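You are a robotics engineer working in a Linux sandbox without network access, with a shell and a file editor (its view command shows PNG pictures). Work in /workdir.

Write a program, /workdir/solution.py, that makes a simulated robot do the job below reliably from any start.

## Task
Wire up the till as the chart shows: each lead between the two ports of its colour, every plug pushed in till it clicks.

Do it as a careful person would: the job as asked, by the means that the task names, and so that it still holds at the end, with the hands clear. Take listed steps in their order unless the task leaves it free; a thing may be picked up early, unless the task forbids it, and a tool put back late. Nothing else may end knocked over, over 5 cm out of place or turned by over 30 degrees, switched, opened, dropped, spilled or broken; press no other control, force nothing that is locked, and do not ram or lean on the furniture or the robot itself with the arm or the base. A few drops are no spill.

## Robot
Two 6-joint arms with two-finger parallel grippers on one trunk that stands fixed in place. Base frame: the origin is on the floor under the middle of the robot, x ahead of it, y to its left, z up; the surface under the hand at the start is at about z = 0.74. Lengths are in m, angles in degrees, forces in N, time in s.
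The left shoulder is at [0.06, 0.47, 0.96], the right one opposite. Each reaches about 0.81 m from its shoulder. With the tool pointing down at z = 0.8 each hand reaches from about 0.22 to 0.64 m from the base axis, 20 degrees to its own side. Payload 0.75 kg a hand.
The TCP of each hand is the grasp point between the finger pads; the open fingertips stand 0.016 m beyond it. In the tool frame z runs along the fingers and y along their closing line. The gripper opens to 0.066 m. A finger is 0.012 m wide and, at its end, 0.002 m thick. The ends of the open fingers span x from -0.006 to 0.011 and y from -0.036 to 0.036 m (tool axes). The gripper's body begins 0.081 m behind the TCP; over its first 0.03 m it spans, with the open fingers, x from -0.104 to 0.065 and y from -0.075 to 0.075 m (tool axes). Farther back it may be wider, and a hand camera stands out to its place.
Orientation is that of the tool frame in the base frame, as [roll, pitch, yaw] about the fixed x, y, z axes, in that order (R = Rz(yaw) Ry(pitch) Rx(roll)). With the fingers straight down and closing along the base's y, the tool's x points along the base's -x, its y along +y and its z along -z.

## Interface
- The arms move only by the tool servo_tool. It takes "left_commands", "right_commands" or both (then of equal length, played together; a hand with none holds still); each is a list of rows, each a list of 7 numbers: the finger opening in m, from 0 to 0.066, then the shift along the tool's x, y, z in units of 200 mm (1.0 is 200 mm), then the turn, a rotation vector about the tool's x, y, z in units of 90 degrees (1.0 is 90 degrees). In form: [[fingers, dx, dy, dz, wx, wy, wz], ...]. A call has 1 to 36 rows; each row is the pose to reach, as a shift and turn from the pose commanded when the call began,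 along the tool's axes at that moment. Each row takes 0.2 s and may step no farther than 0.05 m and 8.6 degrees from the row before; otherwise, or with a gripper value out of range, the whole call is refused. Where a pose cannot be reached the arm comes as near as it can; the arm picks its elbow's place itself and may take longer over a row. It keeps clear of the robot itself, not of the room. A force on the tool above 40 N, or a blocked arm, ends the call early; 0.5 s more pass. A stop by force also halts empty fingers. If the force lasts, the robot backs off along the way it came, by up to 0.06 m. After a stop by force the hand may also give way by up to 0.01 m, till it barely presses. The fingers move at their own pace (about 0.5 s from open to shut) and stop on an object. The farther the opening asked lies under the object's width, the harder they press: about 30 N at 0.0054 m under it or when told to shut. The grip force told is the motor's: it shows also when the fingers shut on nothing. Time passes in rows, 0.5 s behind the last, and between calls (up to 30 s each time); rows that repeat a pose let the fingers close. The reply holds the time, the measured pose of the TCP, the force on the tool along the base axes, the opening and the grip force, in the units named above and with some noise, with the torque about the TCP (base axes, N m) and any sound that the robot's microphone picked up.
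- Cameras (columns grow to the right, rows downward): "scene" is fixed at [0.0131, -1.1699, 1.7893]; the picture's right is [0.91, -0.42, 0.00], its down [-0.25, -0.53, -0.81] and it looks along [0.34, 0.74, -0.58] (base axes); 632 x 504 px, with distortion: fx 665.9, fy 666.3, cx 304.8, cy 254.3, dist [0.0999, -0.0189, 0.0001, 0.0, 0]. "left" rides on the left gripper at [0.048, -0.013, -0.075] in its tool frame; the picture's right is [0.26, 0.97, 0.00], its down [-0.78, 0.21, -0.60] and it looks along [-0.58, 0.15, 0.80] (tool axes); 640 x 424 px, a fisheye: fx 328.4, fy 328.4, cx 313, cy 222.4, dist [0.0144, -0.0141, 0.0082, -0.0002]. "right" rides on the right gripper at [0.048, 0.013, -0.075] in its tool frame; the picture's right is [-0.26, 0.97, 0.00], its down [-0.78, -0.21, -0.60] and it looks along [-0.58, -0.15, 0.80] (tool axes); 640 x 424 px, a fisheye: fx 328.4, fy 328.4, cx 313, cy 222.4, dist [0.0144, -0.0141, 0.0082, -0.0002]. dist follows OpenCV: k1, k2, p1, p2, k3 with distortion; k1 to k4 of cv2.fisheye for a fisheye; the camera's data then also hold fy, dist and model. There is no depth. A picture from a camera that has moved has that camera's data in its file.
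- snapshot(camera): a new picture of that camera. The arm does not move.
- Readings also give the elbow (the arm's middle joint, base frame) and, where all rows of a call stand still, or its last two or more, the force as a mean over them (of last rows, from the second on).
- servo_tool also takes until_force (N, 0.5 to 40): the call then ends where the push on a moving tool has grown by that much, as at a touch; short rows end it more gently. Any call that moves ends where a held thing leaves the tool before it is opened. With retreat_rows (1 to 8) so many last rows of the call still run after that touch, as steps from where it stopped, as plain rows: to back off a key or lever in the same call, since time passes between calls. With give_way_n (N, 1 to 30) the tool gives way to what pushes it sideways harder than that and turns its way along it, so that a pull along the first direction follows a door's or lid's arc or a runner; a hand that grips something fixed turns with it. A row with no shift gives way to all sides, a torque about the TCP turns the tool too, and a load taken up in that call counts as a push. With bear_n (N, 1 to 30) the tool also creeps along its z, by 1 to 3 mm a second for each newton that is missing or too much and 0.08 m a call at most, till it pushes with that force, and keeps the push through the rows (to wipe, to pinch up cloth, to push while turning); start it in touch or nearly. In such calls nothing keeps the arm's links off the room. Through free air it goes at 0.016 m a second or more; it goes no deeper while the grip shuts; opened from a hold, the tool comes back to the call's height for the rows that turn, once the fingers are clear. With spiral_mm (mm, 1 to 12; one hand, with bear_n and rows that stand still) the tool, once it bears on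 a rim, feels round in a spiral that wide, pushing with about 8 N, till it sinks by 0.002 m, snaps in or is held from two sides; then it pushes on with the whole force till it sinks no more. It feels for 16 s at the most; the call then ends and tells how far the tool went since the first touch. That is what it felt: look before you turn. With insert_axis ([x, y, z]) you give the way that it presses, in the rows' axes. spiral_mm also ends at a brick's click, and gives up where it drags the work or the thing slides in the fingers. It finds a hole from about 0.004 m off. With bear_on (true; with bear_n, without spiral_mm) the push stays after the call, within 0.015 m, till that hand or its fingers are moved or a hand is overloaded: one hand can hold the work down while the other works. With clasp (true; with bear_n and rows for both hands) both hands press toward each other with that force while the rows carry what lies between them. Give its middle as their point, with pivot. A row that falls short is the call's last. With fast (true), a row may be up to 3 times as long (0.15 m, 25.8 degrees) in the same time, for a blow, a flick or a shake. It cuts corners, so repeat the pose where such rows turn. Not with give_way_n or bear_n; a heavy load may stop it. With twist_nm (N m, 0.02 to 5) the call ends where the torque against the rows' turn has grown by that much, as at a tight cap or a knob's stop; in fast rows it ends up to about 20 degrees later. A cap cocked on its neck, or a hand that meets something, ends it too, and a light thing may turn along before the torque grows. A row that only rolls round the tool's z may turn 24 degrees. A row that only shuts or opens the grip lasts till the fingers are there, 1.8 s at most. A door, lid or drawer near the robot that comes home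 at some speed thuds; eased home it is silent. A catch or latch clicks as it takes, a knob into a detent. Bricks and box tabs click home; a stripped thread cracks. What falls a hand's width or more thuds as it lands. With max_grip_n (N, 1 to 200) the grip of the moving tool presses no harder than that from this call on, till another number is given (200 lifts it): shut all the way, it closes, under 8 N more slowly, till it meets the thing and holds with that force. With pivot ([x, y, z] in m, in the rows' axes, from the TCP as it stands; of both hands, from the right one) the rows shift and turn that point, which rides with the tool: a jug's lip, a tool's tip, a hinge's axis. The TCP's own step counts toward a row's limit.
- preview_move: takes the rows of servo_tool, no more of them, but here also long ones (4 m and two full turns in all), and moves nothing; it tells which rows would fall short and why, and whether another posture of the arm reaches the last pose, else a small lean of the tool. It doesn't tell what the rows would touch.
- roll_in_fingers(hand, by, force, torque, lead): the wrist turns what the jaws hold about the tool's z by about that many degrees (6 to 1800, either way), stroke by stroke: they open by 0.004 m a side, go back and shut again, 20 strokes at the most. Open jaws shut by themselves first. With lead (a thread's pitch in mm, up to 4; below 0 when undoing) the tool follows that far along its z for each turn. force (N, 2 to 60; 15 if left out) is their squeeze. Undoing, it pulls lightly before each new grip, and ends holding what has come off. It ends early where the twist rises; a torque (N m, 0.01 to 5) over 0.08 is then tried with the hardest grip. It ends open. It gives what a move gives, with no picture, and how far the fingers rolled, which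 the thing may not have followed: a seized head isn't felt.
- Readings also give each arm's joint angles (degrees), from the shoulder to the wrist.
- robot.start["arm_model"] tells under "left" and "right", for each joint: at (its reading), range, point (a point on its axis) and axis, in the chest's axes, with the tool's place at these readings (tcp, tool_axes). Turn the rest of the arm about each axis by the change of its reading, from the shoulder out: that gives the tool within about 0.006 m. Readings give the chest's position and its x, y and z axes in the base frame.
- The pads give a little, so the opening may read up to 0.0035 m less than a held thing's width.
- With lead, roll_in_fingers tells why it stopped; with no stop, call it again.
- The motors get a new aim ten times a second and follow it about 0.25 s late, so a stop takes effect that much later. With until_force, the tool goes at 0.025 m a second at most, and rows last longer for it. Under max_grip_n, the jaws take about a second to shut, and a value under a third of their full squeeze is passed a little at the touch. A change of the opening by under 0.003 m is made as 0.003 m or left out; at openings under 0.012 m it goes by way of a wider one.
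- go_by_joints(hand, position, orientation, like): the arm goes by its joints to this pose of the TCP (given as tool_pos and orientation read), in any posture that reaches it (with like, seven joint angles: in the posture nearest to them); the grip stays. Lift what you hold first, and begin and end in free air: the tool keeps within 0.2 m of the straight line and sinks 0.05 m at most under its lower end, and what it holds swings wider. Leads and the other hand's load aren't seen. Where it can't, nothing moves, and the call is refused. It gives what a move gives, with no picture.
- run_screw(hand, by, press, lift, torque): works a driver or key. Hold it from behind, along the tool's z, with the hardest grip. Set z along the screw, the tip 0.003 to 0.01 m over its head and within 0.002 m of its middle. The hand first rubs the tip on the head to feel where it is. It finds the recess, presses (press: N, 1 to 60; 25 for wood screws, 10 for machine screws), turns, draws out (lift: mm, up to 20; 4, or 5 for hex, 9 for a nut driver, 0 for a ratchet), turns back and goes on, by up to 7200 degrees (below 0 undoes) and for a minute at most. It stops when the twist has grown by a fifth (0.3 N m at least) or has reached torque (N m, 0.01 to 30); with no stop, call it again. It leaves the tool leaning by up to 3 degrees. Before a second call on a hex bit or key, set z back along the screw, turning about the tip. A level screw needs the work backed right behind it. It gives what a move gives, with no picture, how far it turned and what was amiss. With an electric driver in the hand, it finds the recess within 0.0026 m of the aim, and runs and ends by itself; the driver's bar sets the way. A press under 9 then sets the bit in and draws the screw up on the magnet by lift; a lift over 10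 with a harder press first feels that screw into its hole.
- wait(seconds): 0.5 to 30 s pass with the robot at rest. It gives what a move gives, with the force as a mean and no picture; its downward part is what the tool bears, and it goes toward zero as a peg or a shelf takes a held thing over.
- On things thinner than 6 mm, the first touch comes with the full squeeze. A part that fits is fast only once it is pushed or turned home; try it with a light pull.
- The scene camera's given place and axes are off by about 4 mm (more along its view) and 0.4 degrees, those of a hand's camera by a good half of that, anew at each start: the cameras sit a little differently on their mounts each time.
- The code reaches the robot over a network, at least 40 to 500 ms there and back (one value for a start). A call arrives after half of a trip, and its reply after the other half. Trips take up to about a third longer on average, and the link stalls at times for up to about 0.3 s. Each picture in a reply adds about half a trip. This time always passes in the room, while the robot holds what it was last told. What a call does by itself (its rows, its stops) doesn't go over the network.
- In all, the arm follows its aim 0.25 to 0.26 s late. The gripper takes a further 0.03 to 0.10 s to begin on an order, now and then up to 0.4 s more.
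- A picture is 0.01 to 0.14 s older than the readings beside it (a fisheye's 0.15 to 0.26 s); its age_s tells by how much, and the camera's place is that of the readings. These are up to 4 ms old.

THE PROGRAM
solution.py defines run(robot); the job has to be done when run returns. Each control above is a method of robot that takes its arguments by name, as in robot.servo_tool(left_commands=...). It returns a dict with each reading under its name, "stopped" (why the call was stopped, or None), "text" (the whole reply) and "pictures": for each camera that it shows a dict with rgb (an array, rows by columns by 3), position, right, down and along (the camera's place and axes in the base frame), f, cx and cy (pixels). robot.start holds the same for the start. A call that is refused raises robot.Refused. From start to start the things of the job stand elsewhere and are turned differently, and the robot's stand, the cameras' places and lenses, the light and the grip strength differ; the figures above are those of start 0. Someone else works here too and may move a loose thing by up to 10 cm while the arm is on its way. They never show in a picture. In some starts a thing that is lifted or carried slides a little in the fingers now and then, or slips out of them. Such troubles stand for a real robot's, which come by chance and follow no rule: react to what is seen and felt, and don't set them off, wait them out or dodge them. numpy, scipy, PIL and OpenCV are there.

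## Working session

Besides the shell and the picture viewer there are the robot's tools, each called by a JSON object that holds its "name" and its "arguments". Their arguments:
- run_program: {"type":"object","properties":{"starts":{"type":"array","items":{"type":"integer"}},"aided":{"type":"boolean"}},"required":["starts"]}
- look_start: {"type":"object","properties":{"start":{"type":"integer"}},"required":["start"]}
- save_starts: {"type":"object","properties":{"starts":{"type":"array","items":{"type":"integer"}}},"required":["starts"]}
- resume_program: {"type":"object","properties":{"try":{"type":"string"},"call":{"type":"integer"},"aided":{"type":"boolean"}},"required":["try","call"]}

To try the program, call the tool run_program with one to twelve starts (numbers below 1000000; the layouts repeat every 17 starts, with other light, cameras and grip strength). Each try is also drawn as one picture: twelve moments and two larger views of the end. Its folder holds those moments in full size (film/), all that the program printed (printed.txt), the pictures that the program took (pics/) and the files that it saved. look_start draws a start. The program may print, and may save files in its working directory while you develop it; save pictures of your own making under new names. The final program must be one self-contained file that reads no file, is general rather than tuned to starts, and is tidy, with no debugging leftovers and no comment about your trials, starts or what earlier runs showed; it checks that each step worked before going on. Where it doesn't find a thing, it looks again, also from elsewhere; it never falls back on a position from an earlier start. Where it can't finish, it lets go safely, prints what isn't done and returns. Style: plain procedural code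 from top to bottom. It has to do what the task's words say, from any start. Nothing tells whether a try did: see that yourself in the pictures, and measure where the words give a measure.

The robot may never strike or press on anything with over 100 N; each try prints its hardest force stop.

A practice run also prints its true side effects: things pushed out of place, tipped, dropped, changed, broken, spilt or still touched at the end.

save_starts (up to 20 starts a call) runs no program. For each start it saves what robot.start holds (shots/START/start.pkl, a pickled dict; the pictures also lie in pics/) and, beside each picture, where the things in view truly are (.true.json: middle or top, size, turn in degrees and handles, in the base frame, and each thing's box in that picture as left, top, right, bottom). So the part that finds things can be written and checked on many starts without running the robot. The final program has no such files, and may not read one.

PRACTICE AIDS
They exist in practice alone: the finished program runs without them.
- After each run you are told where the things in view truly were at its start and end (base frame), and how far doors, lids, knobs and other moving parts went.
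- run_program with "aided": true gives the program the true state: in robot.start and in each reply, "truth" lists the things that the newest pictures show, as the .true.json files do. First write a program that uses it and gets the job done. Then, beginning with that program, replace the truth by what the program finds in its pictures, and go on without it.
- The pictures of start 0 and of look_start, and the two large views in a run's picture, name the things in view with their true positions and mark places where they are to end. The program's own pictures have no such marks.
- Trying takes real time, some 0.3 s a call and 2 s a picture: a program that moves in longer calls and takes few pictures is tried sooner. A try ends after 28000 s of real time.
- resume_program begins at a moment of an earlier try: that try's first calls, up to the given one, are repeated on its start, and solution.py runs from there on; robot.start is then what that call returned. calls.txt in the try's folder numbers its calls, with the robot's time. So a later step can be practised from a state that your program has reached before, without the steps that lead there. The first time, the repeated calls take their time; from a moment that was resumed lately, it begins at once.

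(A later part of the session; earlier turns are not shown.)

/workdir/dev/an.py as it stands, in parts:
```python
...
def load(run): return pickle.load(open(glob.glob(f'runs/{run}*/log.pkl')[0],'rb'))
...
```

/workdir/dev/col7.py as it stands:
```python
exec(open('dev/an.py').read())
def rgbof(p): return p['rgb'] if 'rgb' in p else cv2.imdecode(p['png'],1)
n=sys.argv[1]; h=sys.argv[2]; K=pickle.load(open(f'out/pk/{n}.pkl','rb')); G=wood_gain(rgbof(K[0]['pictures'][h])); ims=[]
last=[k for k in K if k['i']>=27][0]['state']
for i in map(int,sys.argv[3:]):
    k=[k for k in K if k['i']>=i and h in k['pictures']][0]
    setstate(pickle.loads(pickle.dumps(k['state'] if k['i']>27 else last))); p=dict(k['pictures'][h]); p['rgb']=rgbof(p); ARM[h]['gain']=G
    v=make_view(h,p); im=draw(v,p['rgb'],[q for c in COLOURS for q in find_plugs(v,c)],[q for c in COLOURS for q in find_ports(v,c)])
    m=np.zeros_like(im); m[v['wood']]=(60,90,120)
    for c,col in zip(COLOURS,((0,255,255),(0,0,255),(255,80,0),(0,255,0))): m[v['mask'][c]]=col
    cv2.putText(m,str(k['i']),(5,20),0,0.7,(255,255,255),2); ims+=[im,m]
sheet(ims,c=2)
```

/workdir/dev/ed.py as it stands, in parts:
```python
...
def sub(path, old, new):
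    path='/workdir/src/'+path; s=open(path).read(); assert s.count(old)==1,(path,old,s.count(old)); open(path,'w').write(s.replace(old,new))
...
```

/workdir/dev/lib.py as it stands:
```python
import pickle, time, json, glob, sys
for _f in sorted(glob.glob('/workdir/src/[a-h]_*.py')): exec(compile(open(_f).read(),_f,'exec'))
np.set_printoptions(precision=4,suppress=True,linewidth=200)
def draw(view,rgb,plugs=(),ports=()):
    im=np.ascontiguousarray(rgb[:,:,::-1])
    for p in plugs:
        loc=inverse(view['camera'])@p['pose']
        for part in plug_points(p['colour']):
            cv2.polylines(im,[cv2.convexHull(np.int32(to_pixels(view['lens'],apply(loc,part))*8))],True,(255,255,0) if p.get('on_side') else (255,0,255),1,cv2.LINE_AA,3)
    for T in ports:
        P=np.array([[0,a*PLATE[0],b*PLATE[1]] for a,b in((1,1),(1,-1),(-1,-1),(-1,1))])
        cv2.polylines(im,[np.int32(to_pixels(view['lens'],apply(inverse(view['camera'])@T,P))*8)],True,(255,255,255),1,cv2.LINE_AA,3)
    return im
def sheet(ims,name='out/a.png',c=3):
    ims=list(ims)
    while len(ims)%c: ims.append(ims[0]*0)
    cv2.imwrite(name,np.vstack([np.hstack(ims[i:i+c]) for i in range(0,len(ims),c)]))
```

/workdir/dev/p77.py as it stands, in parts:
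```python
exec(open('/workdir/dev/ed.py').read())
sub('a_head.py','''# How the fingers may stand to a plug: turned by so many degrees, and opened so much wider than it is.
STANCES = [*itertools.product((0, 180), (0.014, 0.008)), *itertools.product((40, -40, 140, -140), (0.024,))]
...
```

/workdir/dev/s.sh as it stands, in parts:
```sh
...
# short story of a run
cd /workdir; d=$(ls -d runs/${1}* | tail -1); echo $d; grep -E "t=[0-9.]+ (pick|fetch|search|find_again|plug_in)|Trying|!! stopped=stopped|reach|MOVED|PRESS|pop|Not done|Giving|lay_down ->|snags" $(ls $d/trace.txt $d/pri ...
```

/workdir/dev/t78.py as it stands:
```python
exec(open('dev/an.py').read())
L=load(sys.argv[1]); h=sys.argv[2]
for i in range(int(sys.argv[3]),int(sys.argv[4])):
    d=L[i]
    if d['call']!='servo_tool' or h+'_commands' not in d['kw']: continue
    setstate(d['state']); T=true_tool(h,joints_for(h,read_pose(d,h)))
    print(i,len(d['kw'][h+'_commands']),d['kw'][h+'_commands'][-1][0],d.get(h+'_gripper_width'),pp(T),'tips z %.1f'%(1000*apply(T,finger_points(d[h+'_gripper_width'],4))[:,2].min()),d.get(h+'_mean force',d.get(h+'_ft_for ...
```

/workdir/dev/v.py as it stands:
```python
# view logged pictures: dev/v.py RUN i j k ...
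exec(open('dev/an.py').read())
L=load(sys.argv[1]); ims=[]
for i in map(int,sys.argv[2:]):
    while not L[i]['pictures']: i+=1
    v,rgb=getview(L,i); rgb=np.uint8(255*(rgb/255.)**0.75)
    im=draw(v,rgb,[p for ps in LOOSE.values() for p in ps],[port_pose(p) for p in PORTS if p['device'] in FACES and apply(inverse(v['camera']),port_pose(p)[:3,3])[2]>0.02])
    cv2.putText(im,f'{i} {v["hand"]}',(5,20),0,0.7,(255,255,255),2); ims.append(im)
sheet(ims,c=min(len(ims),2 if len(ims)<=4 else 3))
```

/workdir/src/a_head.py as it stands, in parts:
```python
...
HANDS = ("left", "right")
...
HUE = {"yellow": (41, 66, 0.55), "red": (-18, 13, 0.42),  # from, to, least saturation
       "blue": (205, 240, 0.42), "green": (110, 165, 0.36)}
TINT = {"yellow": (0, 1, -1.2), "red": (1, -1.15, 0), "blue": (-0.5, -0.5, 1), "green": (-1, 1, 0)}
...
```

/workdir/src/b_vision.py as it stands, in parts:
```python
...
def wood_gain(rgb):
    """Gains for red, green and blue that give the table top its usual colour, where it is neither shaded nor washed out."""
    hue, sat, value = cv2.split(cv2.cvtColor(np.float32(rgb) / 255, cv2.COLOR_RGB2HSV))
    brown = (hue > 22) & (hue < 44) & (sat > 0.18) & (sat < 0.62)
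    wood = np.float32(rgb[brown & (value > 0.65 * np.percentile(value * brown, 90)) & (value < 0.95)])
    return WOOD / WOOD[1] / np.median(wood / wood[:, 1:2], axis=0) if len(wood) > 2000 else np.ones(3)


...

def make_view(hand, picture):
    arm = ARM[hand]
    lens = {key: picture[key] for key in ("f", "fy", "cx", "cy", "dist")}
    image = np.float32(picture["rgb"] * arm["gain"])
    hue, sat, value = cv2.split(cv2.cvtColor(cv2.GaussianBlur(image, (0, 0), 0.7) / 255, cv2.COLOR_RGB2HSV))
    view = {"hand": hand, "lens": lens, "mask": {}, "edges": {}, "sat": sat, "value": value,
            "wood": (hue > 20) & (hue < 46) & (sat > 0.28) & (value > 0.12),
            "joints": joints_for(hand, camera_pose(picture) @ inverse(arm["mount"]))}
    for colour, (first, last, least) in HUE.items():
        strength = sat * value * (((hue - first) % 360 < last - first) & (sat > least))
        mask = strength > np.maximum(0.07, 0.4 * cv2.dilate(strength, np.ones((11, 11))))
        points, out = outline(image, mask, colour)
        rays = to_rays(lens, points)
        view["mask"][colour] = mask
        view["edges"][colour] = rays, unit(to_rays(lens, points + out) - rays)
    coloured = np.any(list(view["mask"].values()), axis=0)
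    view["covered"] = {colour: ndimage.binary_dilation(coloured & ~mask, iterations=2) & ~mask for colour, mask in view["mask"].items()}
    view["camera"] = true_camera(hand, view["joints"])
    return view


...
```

View /workdir/out/a.png

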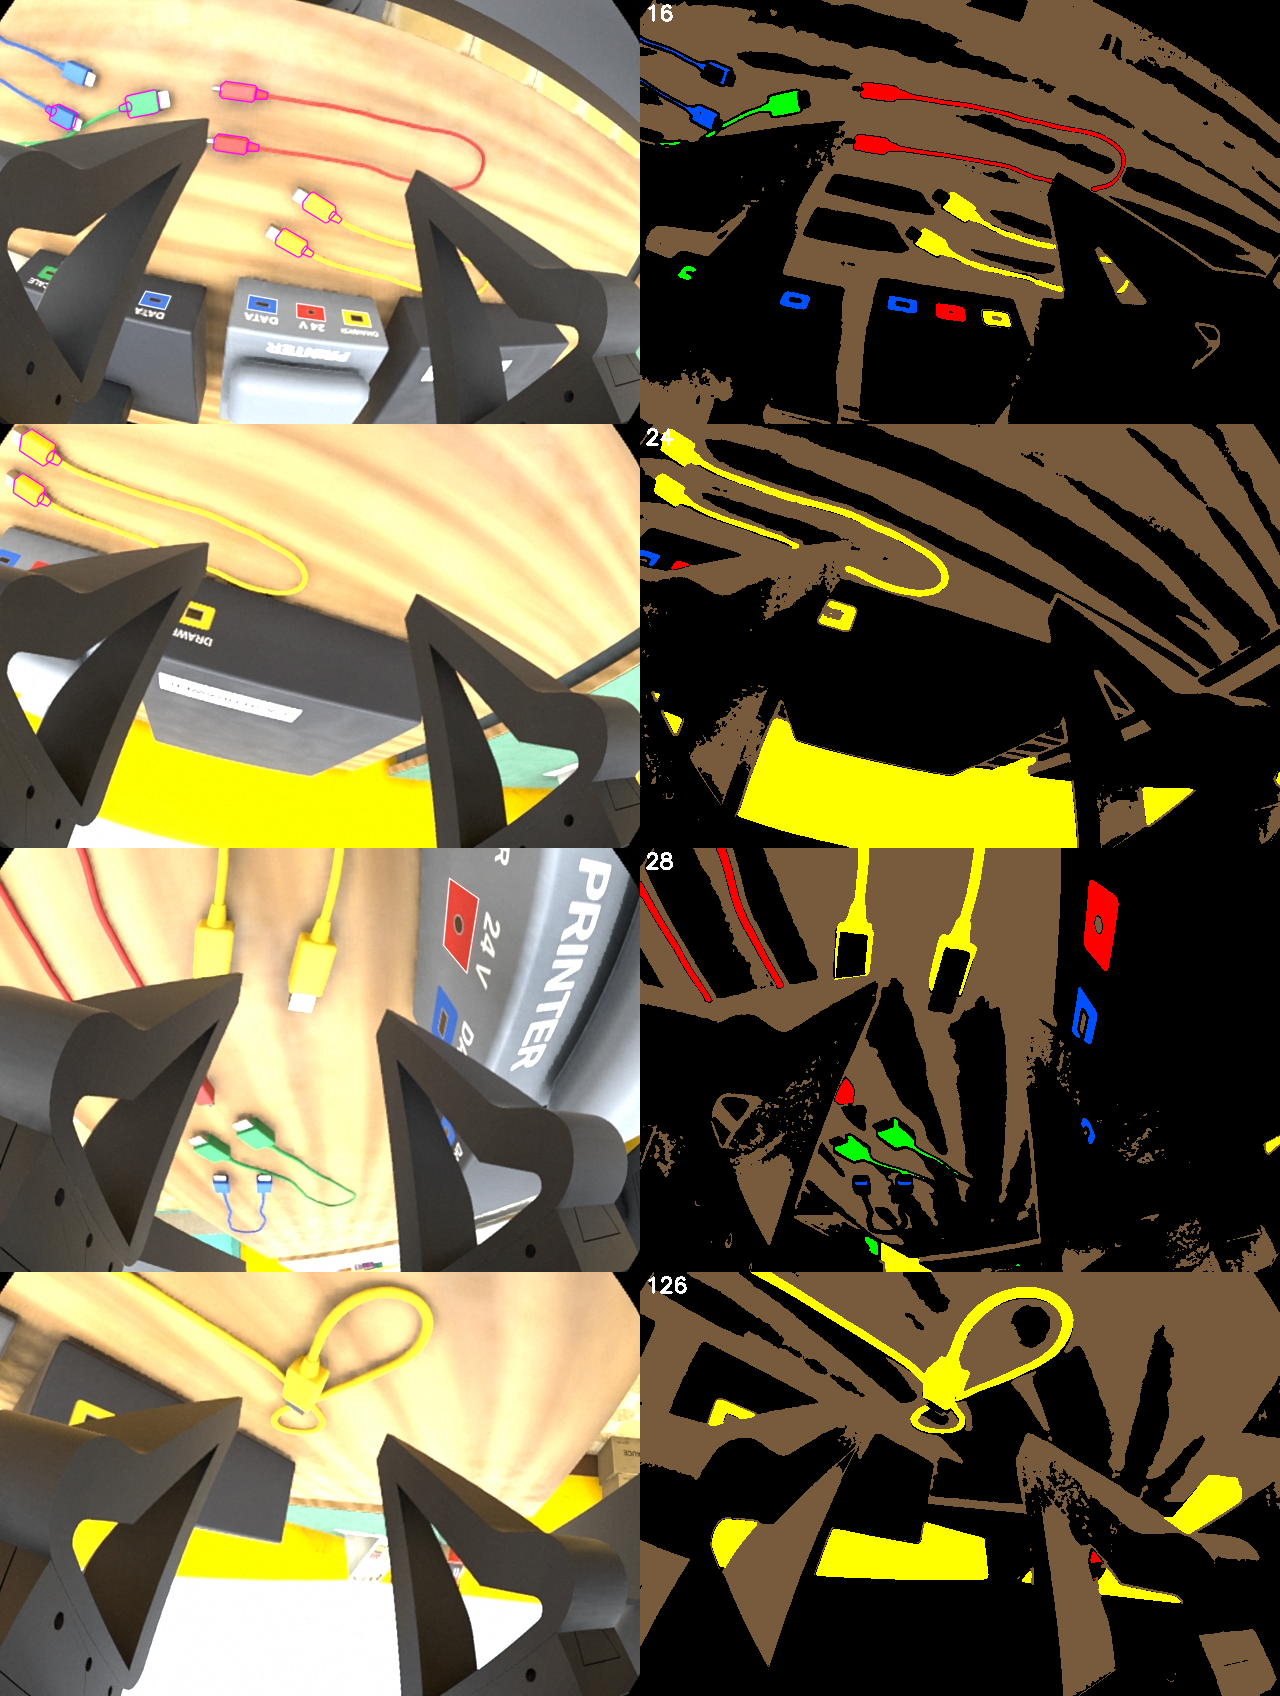

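```bash
cd /workdir; cat > dev/col8.py <<'E'
exec(open('dev/an.py').read())
def rgbof(p): return p['rgb'] if 'rgb' in p else cv2.imdecode(p['png'],1)
K=pickle.load(open(f'out/pk/37.pkl','rb')); G=wood_gain(rgbof(K[0]['pictures']['left']))
for i,pts in ((16,[(78,72),(62,116),(145,104),(238,92),(318,205),(230,195),(350,50)]),(28,[(213,100),(312,108),(220,335),(255,285),(140,50),(320,220)])):
    k=[k for k in K if k['i']==i][0]; rgb=rgbof(k['pictures']['left']); hsv=cv2.cvtColor(np.float32(rgb*G)/255,cv2.COLOR_RGB2HSV)
    for x,y in pts: print(i,(x,y),rgb[y,x],hsv[y,x].round(2))
# hue histograms of saturated pixels over many starts
H=np.zeros(72)
import os
for f in sorted(os.listdir('out/pk')):
    K=pickle.load(open('out/pk/'+f,'rb')); Gs={h:wood_gain(rgbof(K[0]['pictures'][h])) for h in HANDS}
    for k in K[1:80:4]:
        (h,p),=k['pictures'].items(); hsv=cv2.cvtColor(cv2.GaussianBlur(np.float32(rgbof(p)*Gs[h]),(0,0),0.7)/255,cv2.COLOR_RGB2HSV)
        m=(hsv[...,1]>0.42)&(hsv[...,1]*hsv[...,2]>0.07); H+=np.histogram(hsv[...,0][m],72,(0,360))[0]
print({5*i:int(x) for i,x in enumerate(H) if 18<i<52})
E
python dev/col8.py
```

```text
16 (78, 72) [140 210 254] [200.85   0.4    0.96]
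16 (62, 116) [123 194 255] [206.2    0.48   0.96]
16 (145, 104) [142 253 188] [138.98   0.42   0.99]
16 (238, 92) [253 155 153] [4.05 0.44 1.03]
16 (318, 205) [255 255 111] [56.24  0.6   1.04]
16 (230, 195) [255 255 195] [52.32  0.29  1.04]
16 (350, 50) [255 236 178] [41.48  0.35  1.04]
28 (213, 100) [255 255 135] [55.6   0.51  1.04]
28 (312, 108) [255 255 134] [55.63  0.51  1.04]
28 (220, 335) [ 90 135 212] [217.46   0.54   0.8 ]
28 (255, 285) [147 255 195] [140.47   0.4    1.  ]
28 (140, 50) [253 249 183] [50.44  0.33  1.03]
28 (320, 220) [255 246 179] [47.77  0.35  1.04]
{95: 12859, 100: 15554, 105: 20093, 110: 25332, 115: 33609, 120: 65662, 125: 152866, 130: 348367, 135: 829630, 140: 60147, 145: 1230, 150: 805, 155: 620, 160: 4952, 165: 43180, 170: 7267, 175: 314, 180: 321, 185: 409, 190: 496, 195: 580, 200: 673, 205: 980, 210: 3635, 215: 503238, 220: 1057159, 225: 61516, 230: 1652, 235: 179, 240: 70, 245: 56, 250: 62, 255: 41}
```

```bash
cd /workdir; grep -l "def make_view" src/*.py; python - <<'E'
exec(open('/workdir/dev/ed.py').read())
f='b_vision.py' if 'def make_view' in open('/workdir/src/b_vision.py').read() else 'a_head.py'
sub(f,'''    view = {"hand": hand, "lens": lens, "mask": {}, "edges": {}, "sat": sat, "value": value,
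            "wood": (hue > 20) & (hue < 46) & (sat > 0.28) & (value > 0.12),
''','''    fading = np.where(value > 0.93, 0.8, 1)  # near white, colours turn pale and wood turns yellowish
    view = {"hand": hand, "lens": lens, "mask": {}, "edges": {}, "sat": sat, "value": value,
            "wood": (hue > 20) & (hue < np.where((fading < 1) & (sat < 0.44), 60, 46)) & (sat > 0.28 * fading) & (value > 0.12),
''')
sub(f,'(sat > least))','(sat > least * fading))')
sub('a_head.py','"blue": (205, 240, 0.42)','"blue": (197, 240, 0.42)')
E
python dev/col6.py; python dev/col7.py 37 left 14 24 28 130
```

```text
src/b_vision.py
change [-0.0001  0.     -0.0002] [0.004  0.     0.0073]
[1.0388 1.     0.9621]
old held 24 44 found 44 162 false 1 {'yellow': 54, 'red': 27, 'blue': 32, 'green': 5}
new held 44 44 found 58 162 false 0 {'yellow': 44, 'red': 25, 'blue': 30, 'green': 5}
```

View /workdir/out/a.png

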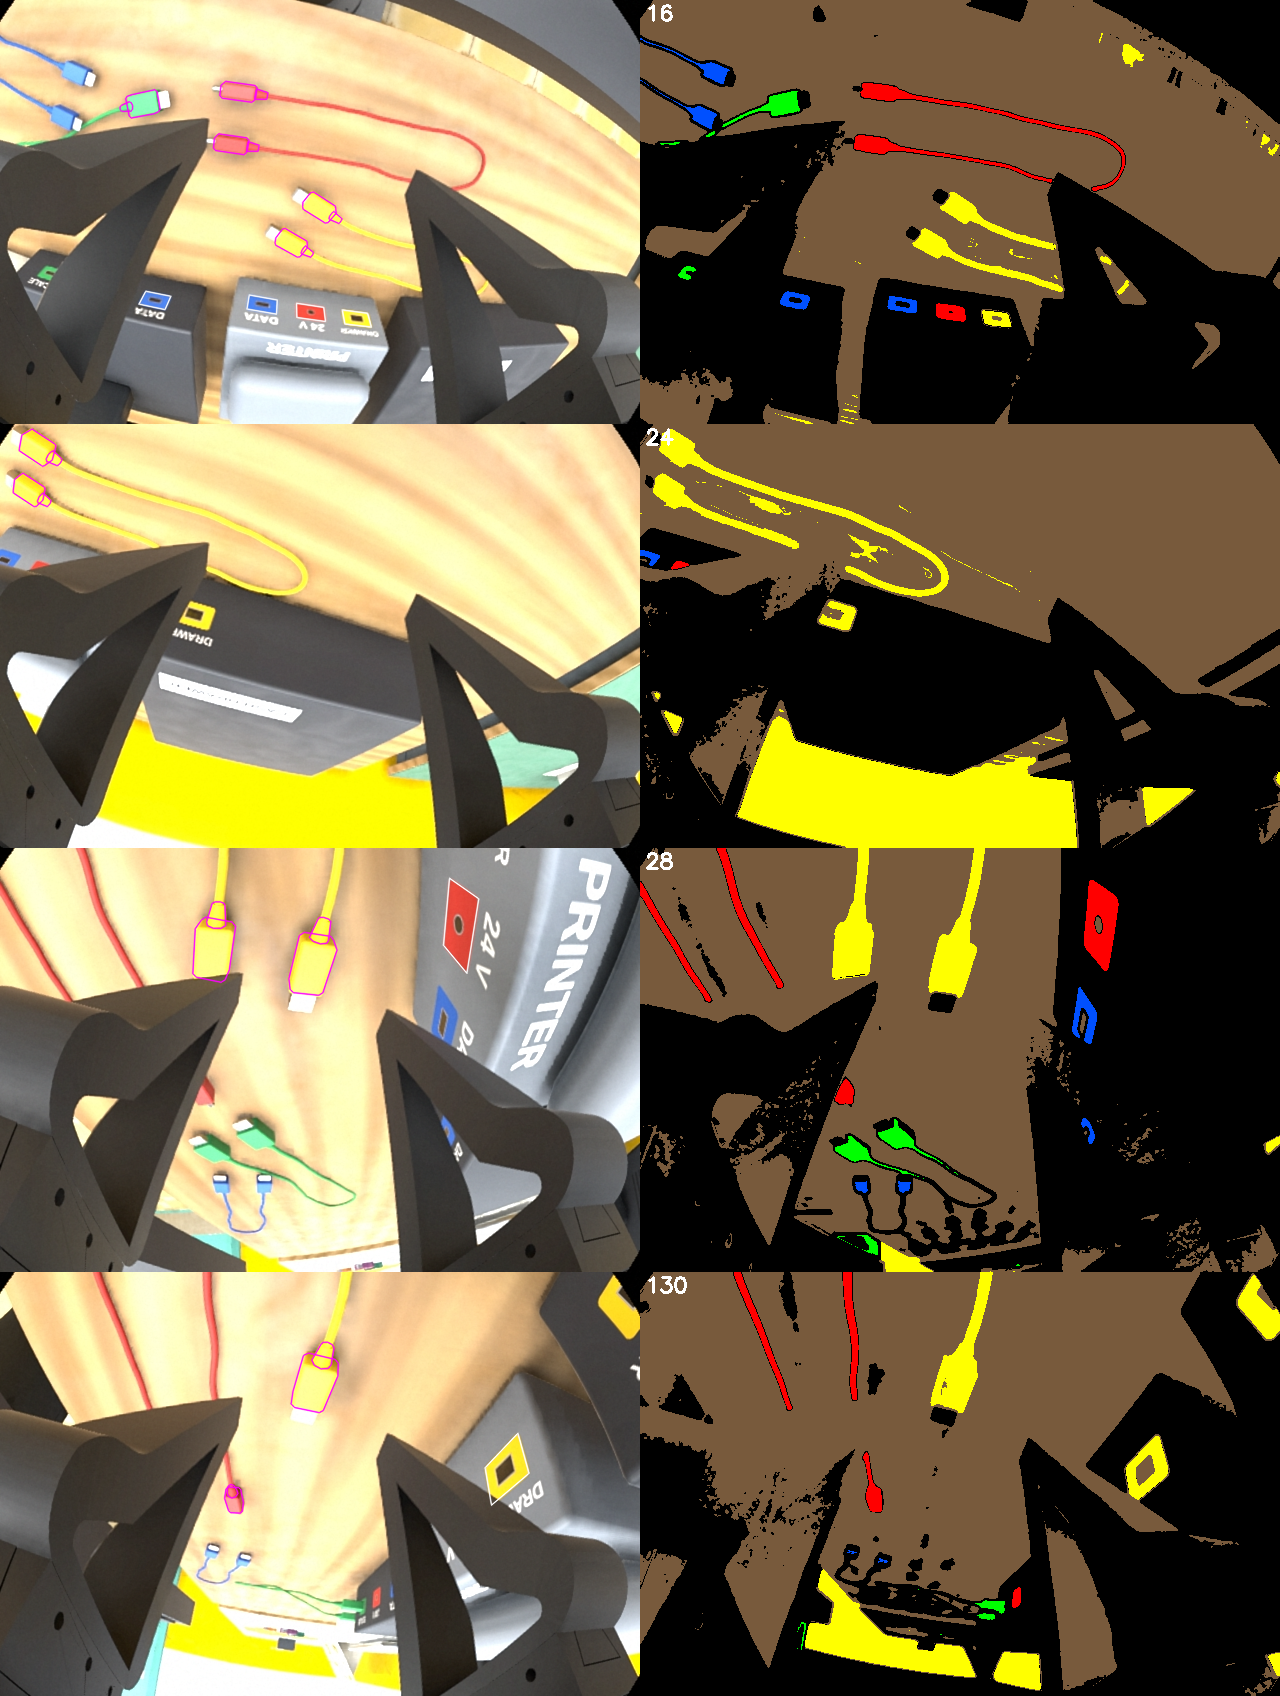

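```bash
cd /workdir; sed -i 's/np.where(value > 0.93, 0.8, 1)/np.where(value > 0.93, 0.85, 1)/' src/b_vision.py; python dev/v.py 074_start34 30 38 46 58 65 176 220 226 269; python dev/t78.py 074_start34 left 26 66; python dev/t78.py 074_start34 left 215 228;  python dev/t78.py 074_start34 left 267 272
```

```text
27 24 0.045 0.045 [433.  113.7 822.2] [159.8  13.9  66.3] tips z 797.5 [-8.61, 8.21, 2.73] 
29 5 0.025 0.025 [447.4  97.4 781.6] [159.4  14.1  69. ] tips z 760.2 [-8.55, 8.83, 4.06] 
31 6 0.025 0.025 [452.6  90.5 767.6] [159.3  14.   69. ] tips z 746.1 [-8.16, 8.81, 4.48] 
32 3 0.025 0.025 [453.3  89.6 763.9] [159.1  14.   69. ] tips z 742.5 [-6.42, 7.33, 4.46] 
33 3 0.025 0.0252 [453.8  89.2 764. ] [158.9  14.2  68.7] tips z 742.5 [-6.78, 5.62, 6.12] 
34 3 0.025 0.025 [453.8  89.3 764. ] [159.2  14.5  69.1] tips z 742.5 [-7.41, 6.25, 6.36] 
35 5 0.0 0.0181 [454.   89.1 763.8] [159.1  14.3  69.1] tips z 743.5 [-6.8, 6.14, 7.54] 
37 5 0.0 0.0161 [452.6  90.2 815.1] [159.3  14.4  69.7] tips z 795.2 [-0.36, 0.06, -6.49] 
39 14 0.0 0.0161 [405.4 282.7 816.4] [-179.5    5.8  139.3] tips z 799.6 [9.04, -6.07, -5.98] 
40 6 0.0 0.0161 [405.8 280.7 774.3] [-179.8    5.5  139.9] tips z 757.6 [1.66, -0.43, 4.06] 
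41 3 0.0 0.0161 [406.8 280.9 771.7] [-179.6    6.   139.8] tips z 754.9 [2.77, -2.44, 4.22] 
42 3 0.0 0.0161 [407.  281.4 770.2] [-179.7    6.   139.7] tips z 753.4 [0.88, -2.23, 5.55] 
43 2 0.0 0.0161 [407.1 281.6 770. ] [-179.8    6.1  139.2] tips z 753.2 [1.1, -3.6, 4.5] 
44 5 0.029 0.0291 [407.5 282.5 769.8] [-179.8    6.   139.2] tips z 752.9 [1.33, -1.71, 3.41] 
45 6 0.029 0.0291 [403.  290.3 834. ] [-179.7    6.2  138.8] tips z 817.1 [-1.31, 0.38, -7.1] 
47 18 0.045 0.0451 [403.  133.1 818. ] [169.4  24.2  68.9] tips z 796.3 [-8.56, 7.13, 3.3] 
49 9 0.031 0.0311 [415.2 115.1 825.3] [-180.    10.    75.5] tips z 808.1 [-10.54, 10.64, 1.01] 
50 5 0.031 0.0311 [413.6 108.4 780.8] [-179.8   10.    75.5] tips z 763.6 [-8.78, 9.13, 3.02] 
52 7 0.031 0.0311 [412.1 103.2 760.6] [179.9   9.7  75. ] tips z 743.4 [-8.87, 8.97, 3.81] 
53 3 0.031 0.0309 [412.4 101.5 759.3] [179.6  10.4  74.4] tips z 742.0 [1.07, -1.49, 5.56] 
54 3 0.031 0.0309 [412.4 101.5 759.3] [179.6  10.4  74.4] tips z 742.0 [0.18, -1.01, 8.8] 
55 5 0.0 0.0161 [413.2 101.6 759.2] [179.5  10.3  74.6] tips z 742.0 [1.53, -2.15, 8.02] 
57 6 0.0 0.016 [413.6 102.1 816.2] [179.3  10.1  75.1] tips z 798.9 [-0.48, 0.12, -6.39] 
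59 32 0.0 0.016 [390.2 334.7 803.3] [-179.5    9.5 -121.1] tips z 786.1 [8.89, -5.72, -4.75] 
60 6 0.0 0.016 [390.1 336.8 766.5] [-179.2    9.8 -120.9] tips z 749.2 [2.94, -2.74, 5.46] 
61 3 0.0 0.016 [393.  335.5 764.5] [-178.9   10.  -121. ] tips z 747.2 [-3.69, 1.01, 10.69] 
62 2 0.0 0.016 [395.2 335.1 765. ] [-178.6   10.  -121. ] tips z 747.6 [-5.1, 2.0, 7.2] 
63 5 0.029 0.029 [394.3 336.1 763.1] [-179.    10.  -120.8] tips z 745.7 [-7.31, 3.4, 3.86] 
64 6 0.029 0.029 [387.  329.  825.1] [-179.8   10.1 -121.1] tips z 807.9 [-1.32, 1.53, -7.19] 
217 17 0.045 0.0449 [392.1 286.6 824.1] [-179.9   24.7  117.7] tips z 806.2 [2.91, -0.39, 4.77] 
219 5 0.025 0.025 [401.3 274.4 779.6] [-169.7   14.9  121.8] tips z 759.8 [-9.17, 3.91, 2.7] 
221 6 0.025 0.025 [404.2 266.5 765.4] [-169.7   14.5  120.9] tips z 745.6 [-8.8, 4.48, 5.52] 
222 3 0.025 0.0247 [404.9 264.5 763.8] [-169.9   15.1  120.6] tips z 744.1 [-1.8, 3.27, 10.7] 
223 5 0.0 0.0046 [406.2 264.4 763.6] [-169.9   15.5  121. ] tips z 745.5 [0.13, 3.19, 12.32] stopped in row 1 (left hand): 
224 2 0.0 0.003 [406.2 264.5 763.6] [-170.1   15.4  120.7] tips z 745.7 [6.8, -1.3, 3.8] 
225 5 0.015 0.0147 [404.8 263.4 764. ] [-169.7   15.3  121. ] tips z 745.1 [1.19, 0.48, 7.08] 
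226 5 0.015 0.015 [405.5 277.1 807.7] [-169.7   15.1  120.7] tips z 788.8 [9.31, -4.63, -5.59] 
227 19 0.03 0.03 [ 278.8  459.6 1000. ] [-179.6    0.5 -180. ] tips z 983.8 [9.33, -1.69, 2.8] 
269 22 0.045 0.0449 [418.2 305.  824.1] [ 179.5   10.1 -109.8] tips z 806.7 [-8.82, 5.89, 2.15] 
271 22 0.045 0.045 [279.8 459.4 999.8] [-180.     0.3 -179.7] tips z 983.8 [9.69, -1.66, 2.32] 
```

View /workdir/out/a.png

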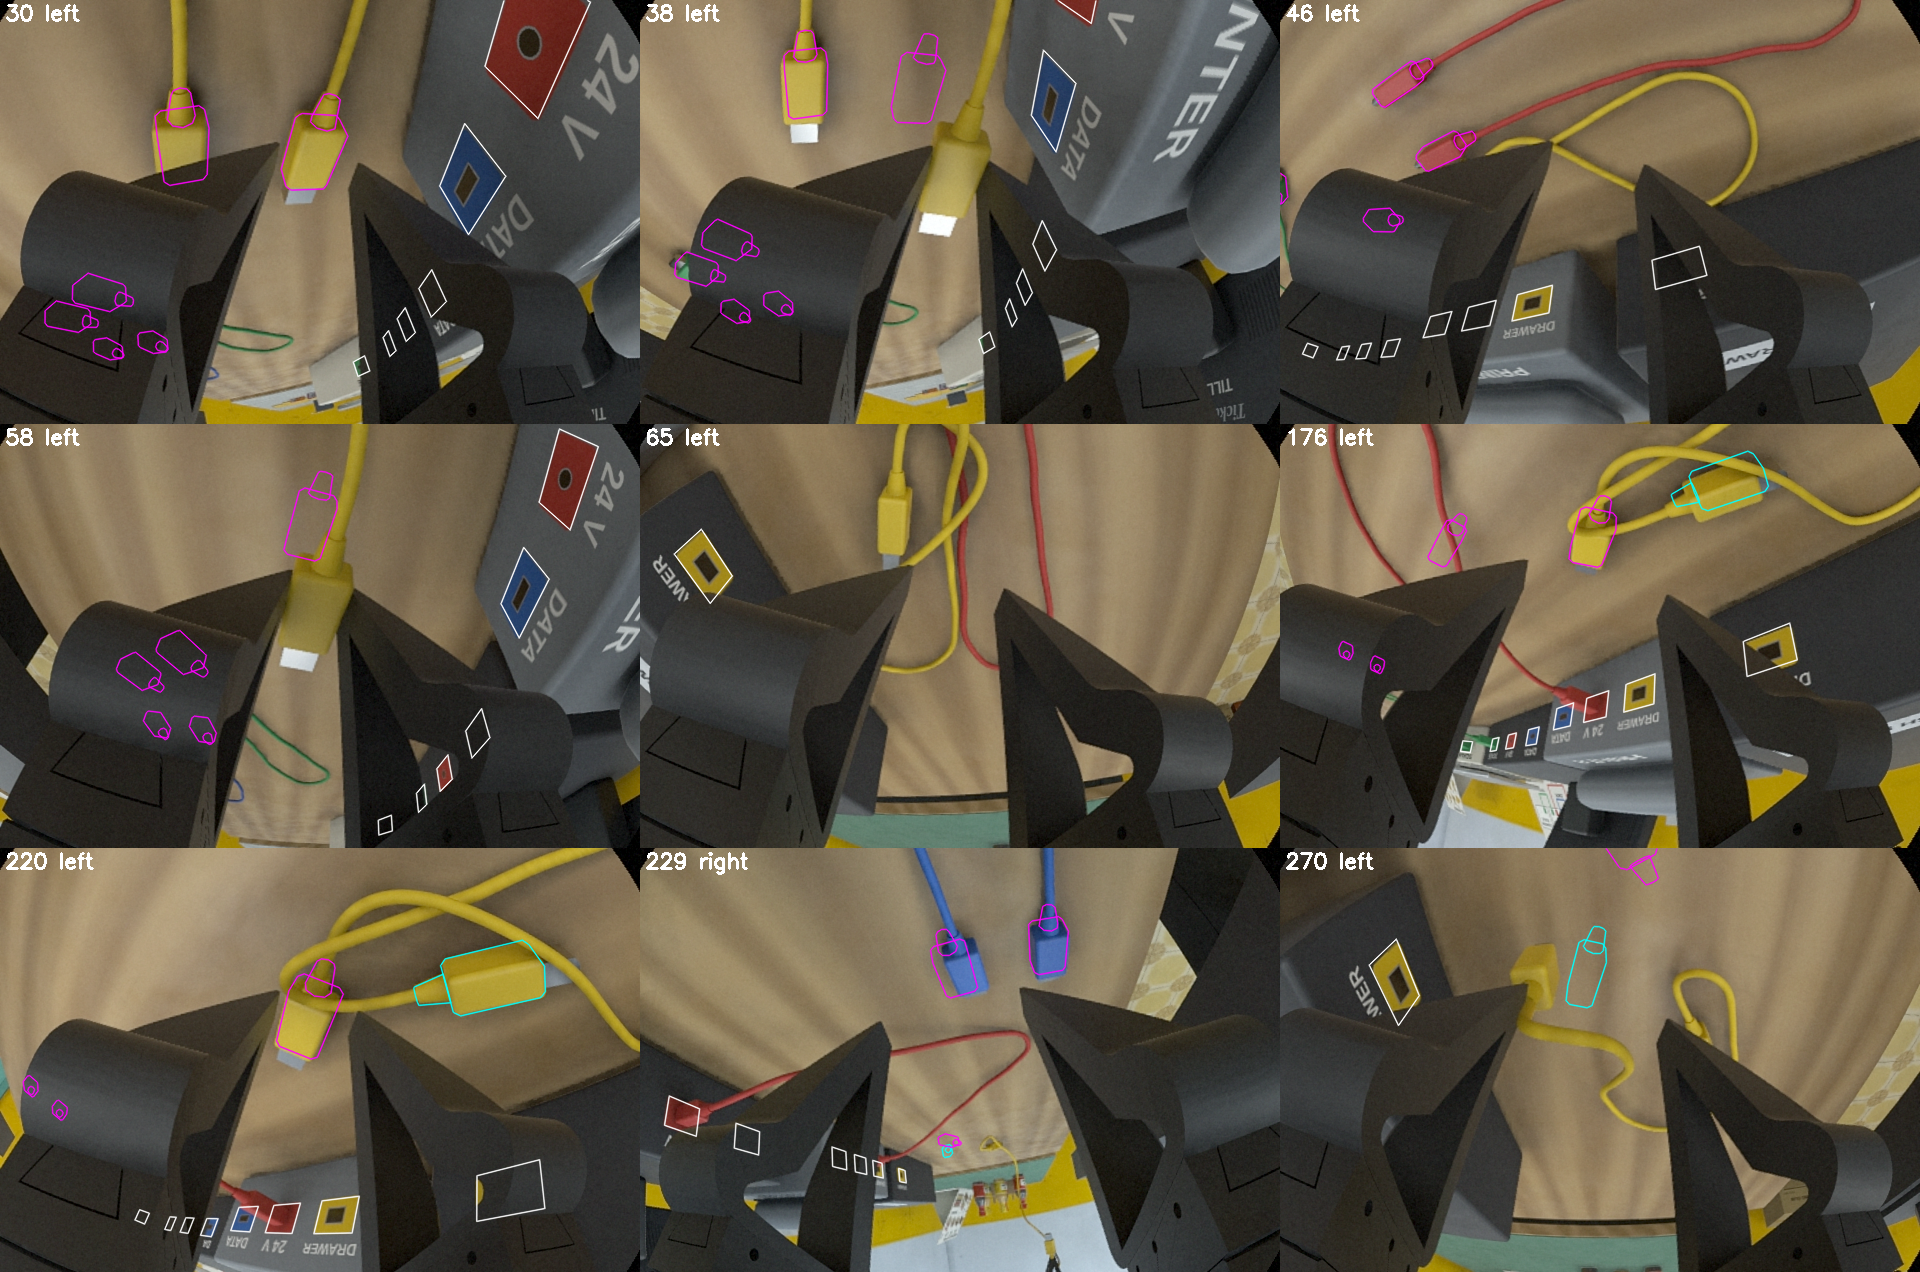

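```bash
cd /workdir; for d in runs/073_start{19,30,32,33} runs/074_start{44,35,38,39}; do echo "== $d"; grep -E "t=[0-9.]+ (pick|fetch|lay_down|plug_in)|Trying|stopped=stopped|choose_rest|check_load -> False|caught" $d/trace.txt | sed -E 's/ +/ /g; s/t=[0-9.]+ //; s/Trying again: /  X /; s/\[ /[/g; s/side False//; s/\.[0-9]([] ])/\1/g' | awk '/ pick /{ if (buf!="" && flag) print buf; buf=$0; flag=0; next} /plug_in/{buf=buf "\n      " $0; next} {buf=buf "\n      " $0; flag=1} END{if(flag)print buf}' | cut -c1-130; done
```

```text
== runs/073_start19
[191] pick yellow [375 -28 747] [1 1 -66] left t10 l0 a3 s14 -> cash drawer 1.3
      [202] lay_down [6 1 10] tilt 8  firm True w 0.016
      [202] choose_rest -> [310. 340. 747.] [-0. 0. 60.]
[210] pick green [338 -127 745] [3. 1 53] right t15 l0 a-4 s14 -> till 0.2
        X the green plug is not where it was.
[252] pick yellow [311 338 751] [5 -0 83] left t25 l0 a-4 s14 -> cash drawer 0.0
      [264] lay_down [6 -1 -11] tilt -1 side True firm False w 0.018
      [264] choose_rest -> [330. -40. 768] [90. 0. 60.]
[311] pick yellow SIDE [341 -42 752] [119 4. 47] right t0 l0 a-4 s14 -> None 3.5
        X the yellow plug is not where it was.
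[317] pick red [267 13. 745] [3 1 -118. ] right t10 l-20 a3 s8 -> till 3.1
      [331] lay_down [5 0 8] tilt 173  firm True w 0.0119
      [331] choose_rest -> [330. -60. 749.] [0. 0. -60.]
[380] pick blue SIDE [262 -56 748] [89. 0 -72] right t-10 l0 a-4 s14 -> None 3.8
      [390] lay_down [-2 0 7] tilt -8 side True firm True w 0.0119
      [390] choose_rest -> [330. -120. 749.] [90. -0. -60.]
[456] pick yellow [320 147 748] [-17 4 -178] left t10 l0 a-4 s14 -> cash drawer 0.6
      [467] lay_down [5 0 4] tilt 21  firm False w 0.0187
      [467] choose_rest -> [330. 120. 751] [0. 0. -60.]
== runs/073_start30
[140] pick yellow [428 33 747] [-0 0. -60] left t25 l0 a3 s8 -> printer 1.0
        X the yellow plug is not where it was.
[316] pick blue [314 -190 744] [3. -0 119] right t45 l0 a-4 s14 -> printer 0.7
        X the blue plug is not where it was.
[321] pick blue [281. -157 746. ] [0 -0 102] right t45 l0 a-9 s14 -> printer 4.0
      [331] check_load -> False [0 -0. 14] tilt 45  firm False w 0.0159
      [331] lay_down [0 -0. 14] tilt 45  firm False w 0.0159
      [331] choose_rest -> [370. -80. 747.] [0. 0. 20.]
== runs/073_start32
[62] pick yellow [459 61 741] [1 8 -82] left t25 l0 a-4 s14 -> printer 0.0
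        X the yellow plug is not where it was.
[211] pick red [275 21 746] [1 0 -83] right t10 l0 a-4 s14 -> till 0.9
      [224] lay_down [5 -0 9] tilt 9  firm True w 0.0118
      [224] choose_rest -> [330. -60. 747] [0. 0. -60.]
[306] pick blue [273 -149 746] [4 -1 81] right t35 l10 a-4 s14 -> printer 1.7
        X the blue plug is not where it was.
== runs/073_start33
[26] pick green [476 -59 745] [0 -1 94] right t20 l-20 a-4 s8 -> scale 1.6
      [37] lay_down [-0 -0 23] tilt 11  firm True w 0.0205
      [37] choose_rest -> [370. -160. 747.] [0. 0. 60.]
[44] pick yellow [500 191 746] [-1 -1 -99. ] left t10 l20 a-4 s8 -> cash drawer 2.3
      [56] lay_down [1 -0 14. ] tilt 9  firm True w 0.016
      [56] choose_rest -> [430. 320. 747.] [0. 0. -20.]
[134] pick green [351 -114 746] [-0 -1 121] right t25 l0 a-4 s14 -> till 0.0
        X the green plug is not where it was.
[174] pick green [348 -200 743] [2. 16 -85] right t25 l0 a-4 s14 -> till 0.0
        X the green plug is not where it was.
[250] pick blue [322 -22 746] [9 -0 69] left t15 l-10 a-4 s14 -> printer 1.2
        X the blue plug is not where it was.
[253] pick yellow SIDE [412. 312 753] [53 -2 -55] left t-10 l20 a-9 s8 -> None 5.5
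      [264] lay_down [7 -1 2] tilt 11  firm False w 0.0198
      [264] choose_rest -> [430. 240. 754] [0. 0. -40.]
        X the left fingers do not get down to the table.
[270] pick yellow SIDE [422 257 755. ] [58. 6 -53] left t0 l10 a9 s8 -> None 5.6
      [281] lay_down [14. 1 21] tilt -39 side True firm True w 0.0118
      [281] choose_rest -> [450. 280. 769] [138. 0. -90.]
[288] pick yellow [443 253 747] [-32 17. -40] left t20 l20 a-4 s8 -> printer 1.5
      [299] lay_down [0 -0 8] tilt -7 side True firm True w 0.0122
      [299] choose_rest -> [470. 240. 754.] [138. 0. -60.]
[306] pick yellow [455 248 750] [-36 -3 -57] left t15 l20 a3 s8 -> printer 2.1
      [316] lay_down [10. -0 7] tilt 24 side True firm True w 0.0122
      [316] choose_rest -> [470. 200. 755] [138. 0. -40.]
[323] pick red [310 68 748] [0 -0 -100] left t35 l0 a-22 s8 -> None 5.7
      [334] check_load -> False [-14 -0. 22] tilt 30  firm False w 0.0064
      [334] lay_down [-14 -0. 22] tilt 30  firm False w 0.0064
      [334] choose_rest -> [350. -80. 747.] [0. 0. -60.]
[424] pick yellow SIDE [465 224. 748] [97 -0 -51] left t0 l10 a-4 s14 -> None 4.2
      [436] lay_down [9 -0 16] tilt -23 side True firm True w 0.0118
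      [436] choose_rest -> [470. 260. 752] [138. -0. -60.]
[443] pick yellow [462. 244 744] [-35 3 -55] left t15 l20 a3 s8 -> printer 2.1
      [455] lay_down [0 -0 6] tilt 15 side True firm True w 0.0118
      [455] choose_rest -> [470. 200. 756] [138. 0. -60.]
        X the left fingers do not get down to the table.
[463] pick yellow SIDE [413 255 748] [124 -1 -95] left t0 l0 a-4 s14 -> None 3.5
      [474] lay_down [0 -0 12] tilt 30 side True firm True w 0.0122
      [474] choose_rest -> [410. 280. 756] [42. 0. -40.]
[481] pick yellow SIDE [373. 310 750] [92 2 -92] left t0 l0 a-4 s14 -> None 3.5
      [491] lay_down [0 -0 7] tilt 1 side True firm True w 0.0118
      [491] choose_rest -> [470. 320. 754] [138. 0. -60.]
[498] pick yellow [432 313 750] [-13 -3 -76] left t25 l0 a-4 s14 -> printer 0.0
        X the yellow plug is not where it was.
[508] pick yellow SIDE [405 330 750] [74 -1 -164] left t0 l0 a-4 s14 -> None 3.5
      [519] lay_down [6 0 2] tilt -0 side True firm True w 0.0122
      [519] choose_rest -> [390. 320. 757] [42. 0. 180.]
[526] pick yellow SIDE [383 332. 753] [96 7 -154] left t0 l0 a-4 s14 -> None 3.5
      [538] lay_down [-0 -0 4] tilt 12 side True firm True w 0.0118
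      [538] choose_rest -> [430. 200. 757] [138. 0. -60.]
[550] pick yellow [425 233 748] [1 1 -62] left t25 l0 a-4 s14 -> printer 0.0
      [561] plug_in left printer yellow room 23
      [611] lay_down [8 -0 12] tilt 11  firm True w 0.016
      [611] choose_rest -> [430. 320. 747.] [-0. 0. 40.]
[619] pick yellow [366. 307 744] [-1. 5 -27] left t10 l0 a-4 s14 -> printer 0.3
      [629] lay_down [-1 -0 11] tilt 9  firm True w 0.016
      [629] choose_rest -> [430. 240. 747.] [0. 0. -40.]
== runs/074_start44
[44] pick yellow [445 -106 747] [-0 -2 -118] right t-10 l0 a-4 s14 -> None 4.0
      [55] lay_down [-2 -0 10] tilt -12  firm True w 0.0158
      [55] choose_rest -> [410. 0. 747.] [0. 0. -60.]
[102] pick yellow [383 -34 747] [-0 5 -110] left t40 l0 a-4 s14 -> printer 0.5
        X the yellow plug is not where it was.
[145] pick red [328 -39 746] [-0 1 -119] right t10 l-20 a-4 s8 -> printer 3.0
        X the red plug is not where it was.
[184] pick yellow [379 18 746] [0 1 -97] left t40 l0 a3 s8 -> printer 5.9
      [197] lay_down [10 -0 8] tilt 13  firm True w 0.0158
      [197] choose_rest -> [430. 40. 747.] [0. 0. -40.]
[206] pick red [307 72 746] [1 0 156] right t15 l-10 a-4 s14 -> printer 0.9
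        X the red plug is not where it was.
[209] pick yellow [384 17 749] [-1 0 -86] left t40 l0 a-4 s14 -> printer 0.5
      [220] plug_in left printer yellow room 6
        X the yellow port of the printer is not where it was.
      [224] lay_down [0 -0 14] tilt 37  firm True w 0.016
      [224] choose_rest -> [410. -40. 747.] [0. 0. -40.]
[235] pick red [394 137 746] [-1. 0 102. ] right t35 l-20 a-4 s8 -> printer 2.0
        X the red plug is not where it was.
[271] pick yellow [400 -4 749] [8 0. -31] left t35 l0 a-4 s14 -> printer 0.6
      [282] plug_in left printer yellow room 7
      [285] check_load -> False [-2 0 16] tilt 42  firm True w 0.0158
      [285] lay_down [-2 0 16] tilt 42  firm False w 0.0158
      [285] choose_rest -> [410. 100. 747.] [0. 0. 20.]
[294] pick green SIDE [345 -224 750] [94 -6 68] right t0 l0 a-4 s14 -> None 3.5
      [306] lay_down [-1 -0 5] tilt -0 side True firm True w 0.0117
      [306] choose_rest -> [390. -180. 756] [42. 0. 60.]
[313] pick green SIDE [397 -184 749] [92 0 60] right t0 l0 a-4 s14 -> None 3.5
      [323] lay_down [-0 -0 5] tilt -0 side True firm True w 0.0117
      [323] choose_rest -> [370. -140. 756] [42. 0. 60.]
[330] pick green SIDE [376. -147 749] [91 0 75] right t0 l0 a-4 s14 -> None 3.5
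      [342] lay_down [-0 -0 5] tilt 0 side True firm True w 0.0117
      [342] choose_rest -> [330. -80. 756] [138. -0. 60.]
[385] pick green [247. -104 745] [-1 -0 92. ] right t15 l10 a-4 s14 -> till 0.9
        X the green plug is not where it was.
[465] pick blue [282 -278 745] [-0 1 63] right t35 l30 a-9 s14 -> None 7.7
        X the blue plug is not where it was.
[476] pick blue [277 -202 746] [-0 0 98] right t25 l0 a-4 s14 -> printer 0.0
      [487] plug_in right printer blue room 20
      [491] lay_down [-1 -0 19] tilt 2  firm True w 0.016
      [491] choose_rest -> [390. -140. 747.] [0. 0. 0.]
== runs/074_start35
[26] pick green [464 -216 745] [-2 -1 81] right t15 l-10 a-4 s14 -> scale 1.3
      [39] plug_in right till green room 20
      [42] lay_down [4 -0 16] tilt 12  firm True w 0.0199
      [42] choose_rest -> [350. -260. 747.] [0. 0. -60.]
[287] pick red [325 47 745] [2 -2 -99. ] left t35 l0 a-9 s8 -> printer 1.1
      [300] plug_in left printer red room 7
      [304] check_load -> False [2 0 13] tilt 37  firm True w 0.0118
      [304] lay_down [2 0 13] tilt 37  firm False w 0.0118
      [304] choose_rest -> [350. -80. 747.] [0. 0. -60.]
[349] pick red [275 46 746] [0 0 -92] left t15 l0 a-4 s14 -> None 3.5
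        X the red plug is not where it was.
== runs/074_start38
[26] pick red [238 19 744] [-3 0 -112. ] left t25 l-20 a-4 s8 -> printer 2.5
      [37] plug_in left printer red room 13
      [41] check_load -> False [1 0 16] tilt 45  firm True w 0.0119
      [41] lay_down [1 0 16] tilt 45  firm False w 0.0119
      [41] choose_rest -> [430. 140. 747.] [0. 0. 40.]
[167] pick red [322 33 747] [1 1 -140] right t10 l-10 a3 s14 -> till 2.4
      [178] lay_down [4 -0 11] tilt 10  firm True w 0.0118
      [178] choose_rest -> [330. 0. 747.] [0. 0. 0.]
[263] pick blue [308 -101 748. ] [0 3 107. ] right t45 l0 a-4 s14 -> printer 0.8
      [274] plug_in right printer blue room 5
      [278] check_load -> False [-0 -0 15] tilt 45  firm True w 0.0158
      [281] lay_down [-0 -0 15] tilt 45  firm False w 0.0158
      [281] choose_rest -> [410. 0. 747.] [0. 0. 0.]
[334] pick green [413 -210 749] [-1 2 90] right t25 l-20 a-9 s14 -> till 4.6
      [346] check_load -> False [-16 0. 18] tilt 9  firm False w 0.007
      [346] lay_down [-16 0. 18] tilt 9  firm False w 0.007
      [346] choose_rest -> [430. -120. 747.] [0. 0. 40.]
== runs/074_start39
[26] pick yellow [503 -6. 746] [0 -0 -113] left t10 l20 a-4 s8 -> cash drawer 2.4
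       [39] !! stopped=stopped in row 5 (left hand): the force on the tool passed its limit at 40 N (the readings are from after t
        X the left arm was held up.
      [39] lay_down [-0 -0 13] tilt 6  firm True w 0.0159
      [39] choose_rest -> [470. 120. 747.] [-0. -0. -60.]
[87] pick green [399 -167. 739] [7 6 105] right t25 l0 a-4 s14 -> till 0.0
        X the green plug is not where it was.
[167] pick yellow [454 107 752] [-5 7 -88] left t25 l0 a-4 s14 -> printer 0.0
        X the yellow plug is not where it was.
[281] pick yellow [459 11 747] [-0 2 63] left t10 l-20 a-4 s8 -> cash drawer 1.7
      [294] lay_down [-2 0 23] tilt 4  firm True w 0.0163
      [294] choose_rest -> [450. 200. 747.] [0. 0. 40.]
[302] pick red [288 110 746] [0. -1 -120] left t15 l0 a-4 s14 -> None 3.5
      [313] lay_down [-1 -0 12] tilt 15  firm True w 0.0118
      [313] choose_rest -> [330. 80. 747.] [0. 0. 60.]
[359] pick yellow [432 153 746] [7 7 -85] left t25 l0 a-4 s14 -> cash drawer 0.0
        X the yellow plug is not where it was.
[364] pick yellow [490 122 744] [13 0 69] left t20 l-10 a3 s8 -> printer 4.1
        X the yellow plug is not where it was.
[366] pick yellow [467 90 752] [-11 -4 -64] left t35 l0 a3 s14 -> cash drawer 0.7
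        X the yellow plug is not where it was.
[369] pick yellow SIDE [484 114 748] [74 7 60. ] right t35 l-10 a-45 s8 -> None 4.2
        X the yellow plug is not where it was.
[372] pick yellow [470 98 747] [3. 6 -50] left t25 l10 a3 s14 -> cash drawer 1.7
        X the left hand cannot take the yellow plug well.
[375] pick yellow SIDE [486 122 748] [79 -0 67] right t35 l0 a-45 s14 -> None 9.8
        X the yellow plug is not where it was.
[378] pick yellow [470 103 744] [2 0 -61] left t25 l10 a3 s8 -> cash drawer 2.3
        X the yellow plug is not where it was.
[381] pick yellow SIDE [480 120 754] [72 -1 68] left t40 l0 REV a-9 s14 -> None 6.3
        X the yellow plug is not where it was.
[385] pick yellow [469 90 747] [0 -1 -65. ] left t10 l20 a-22 s8 -> None 12.2
      [397] lay_down [14 -0 10] tilt 3  firm True w 0.0159
      [397] choose_rest -> [470. 240. 747.] [-0. 0. -60.]
      [404] fetch yellow
        X the yellow lead cannot be taken.
[412] pick yellow [505 197. 747] [-0 -2 -70] left t10 l0 a-4 s8 -> cash drawer 1.2
      [423] check_load -> False [-1 -0. 11] tilt 18 side True firm False w 0.02
      [423] lay_down [-1 -0. 11] tilt 18 side True firm False w 0.02
      [423] choose_rest -> [430. 160. 754] [42. 0. -60.]
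[430] pick yellow [435. 163 747] [7 -5 -45] left t20 l0 a-9 s14 -> cash drawer 1.0
      [441] check_load -> False [-3 -0. 5] tilt 30  firm False w 0.02
      [441] lay_down [-3 -0. 5] tilt 30  firm False w 0.02
      [441] choose_rest -> [470. 320. 755] [0. 0. 60.]
```

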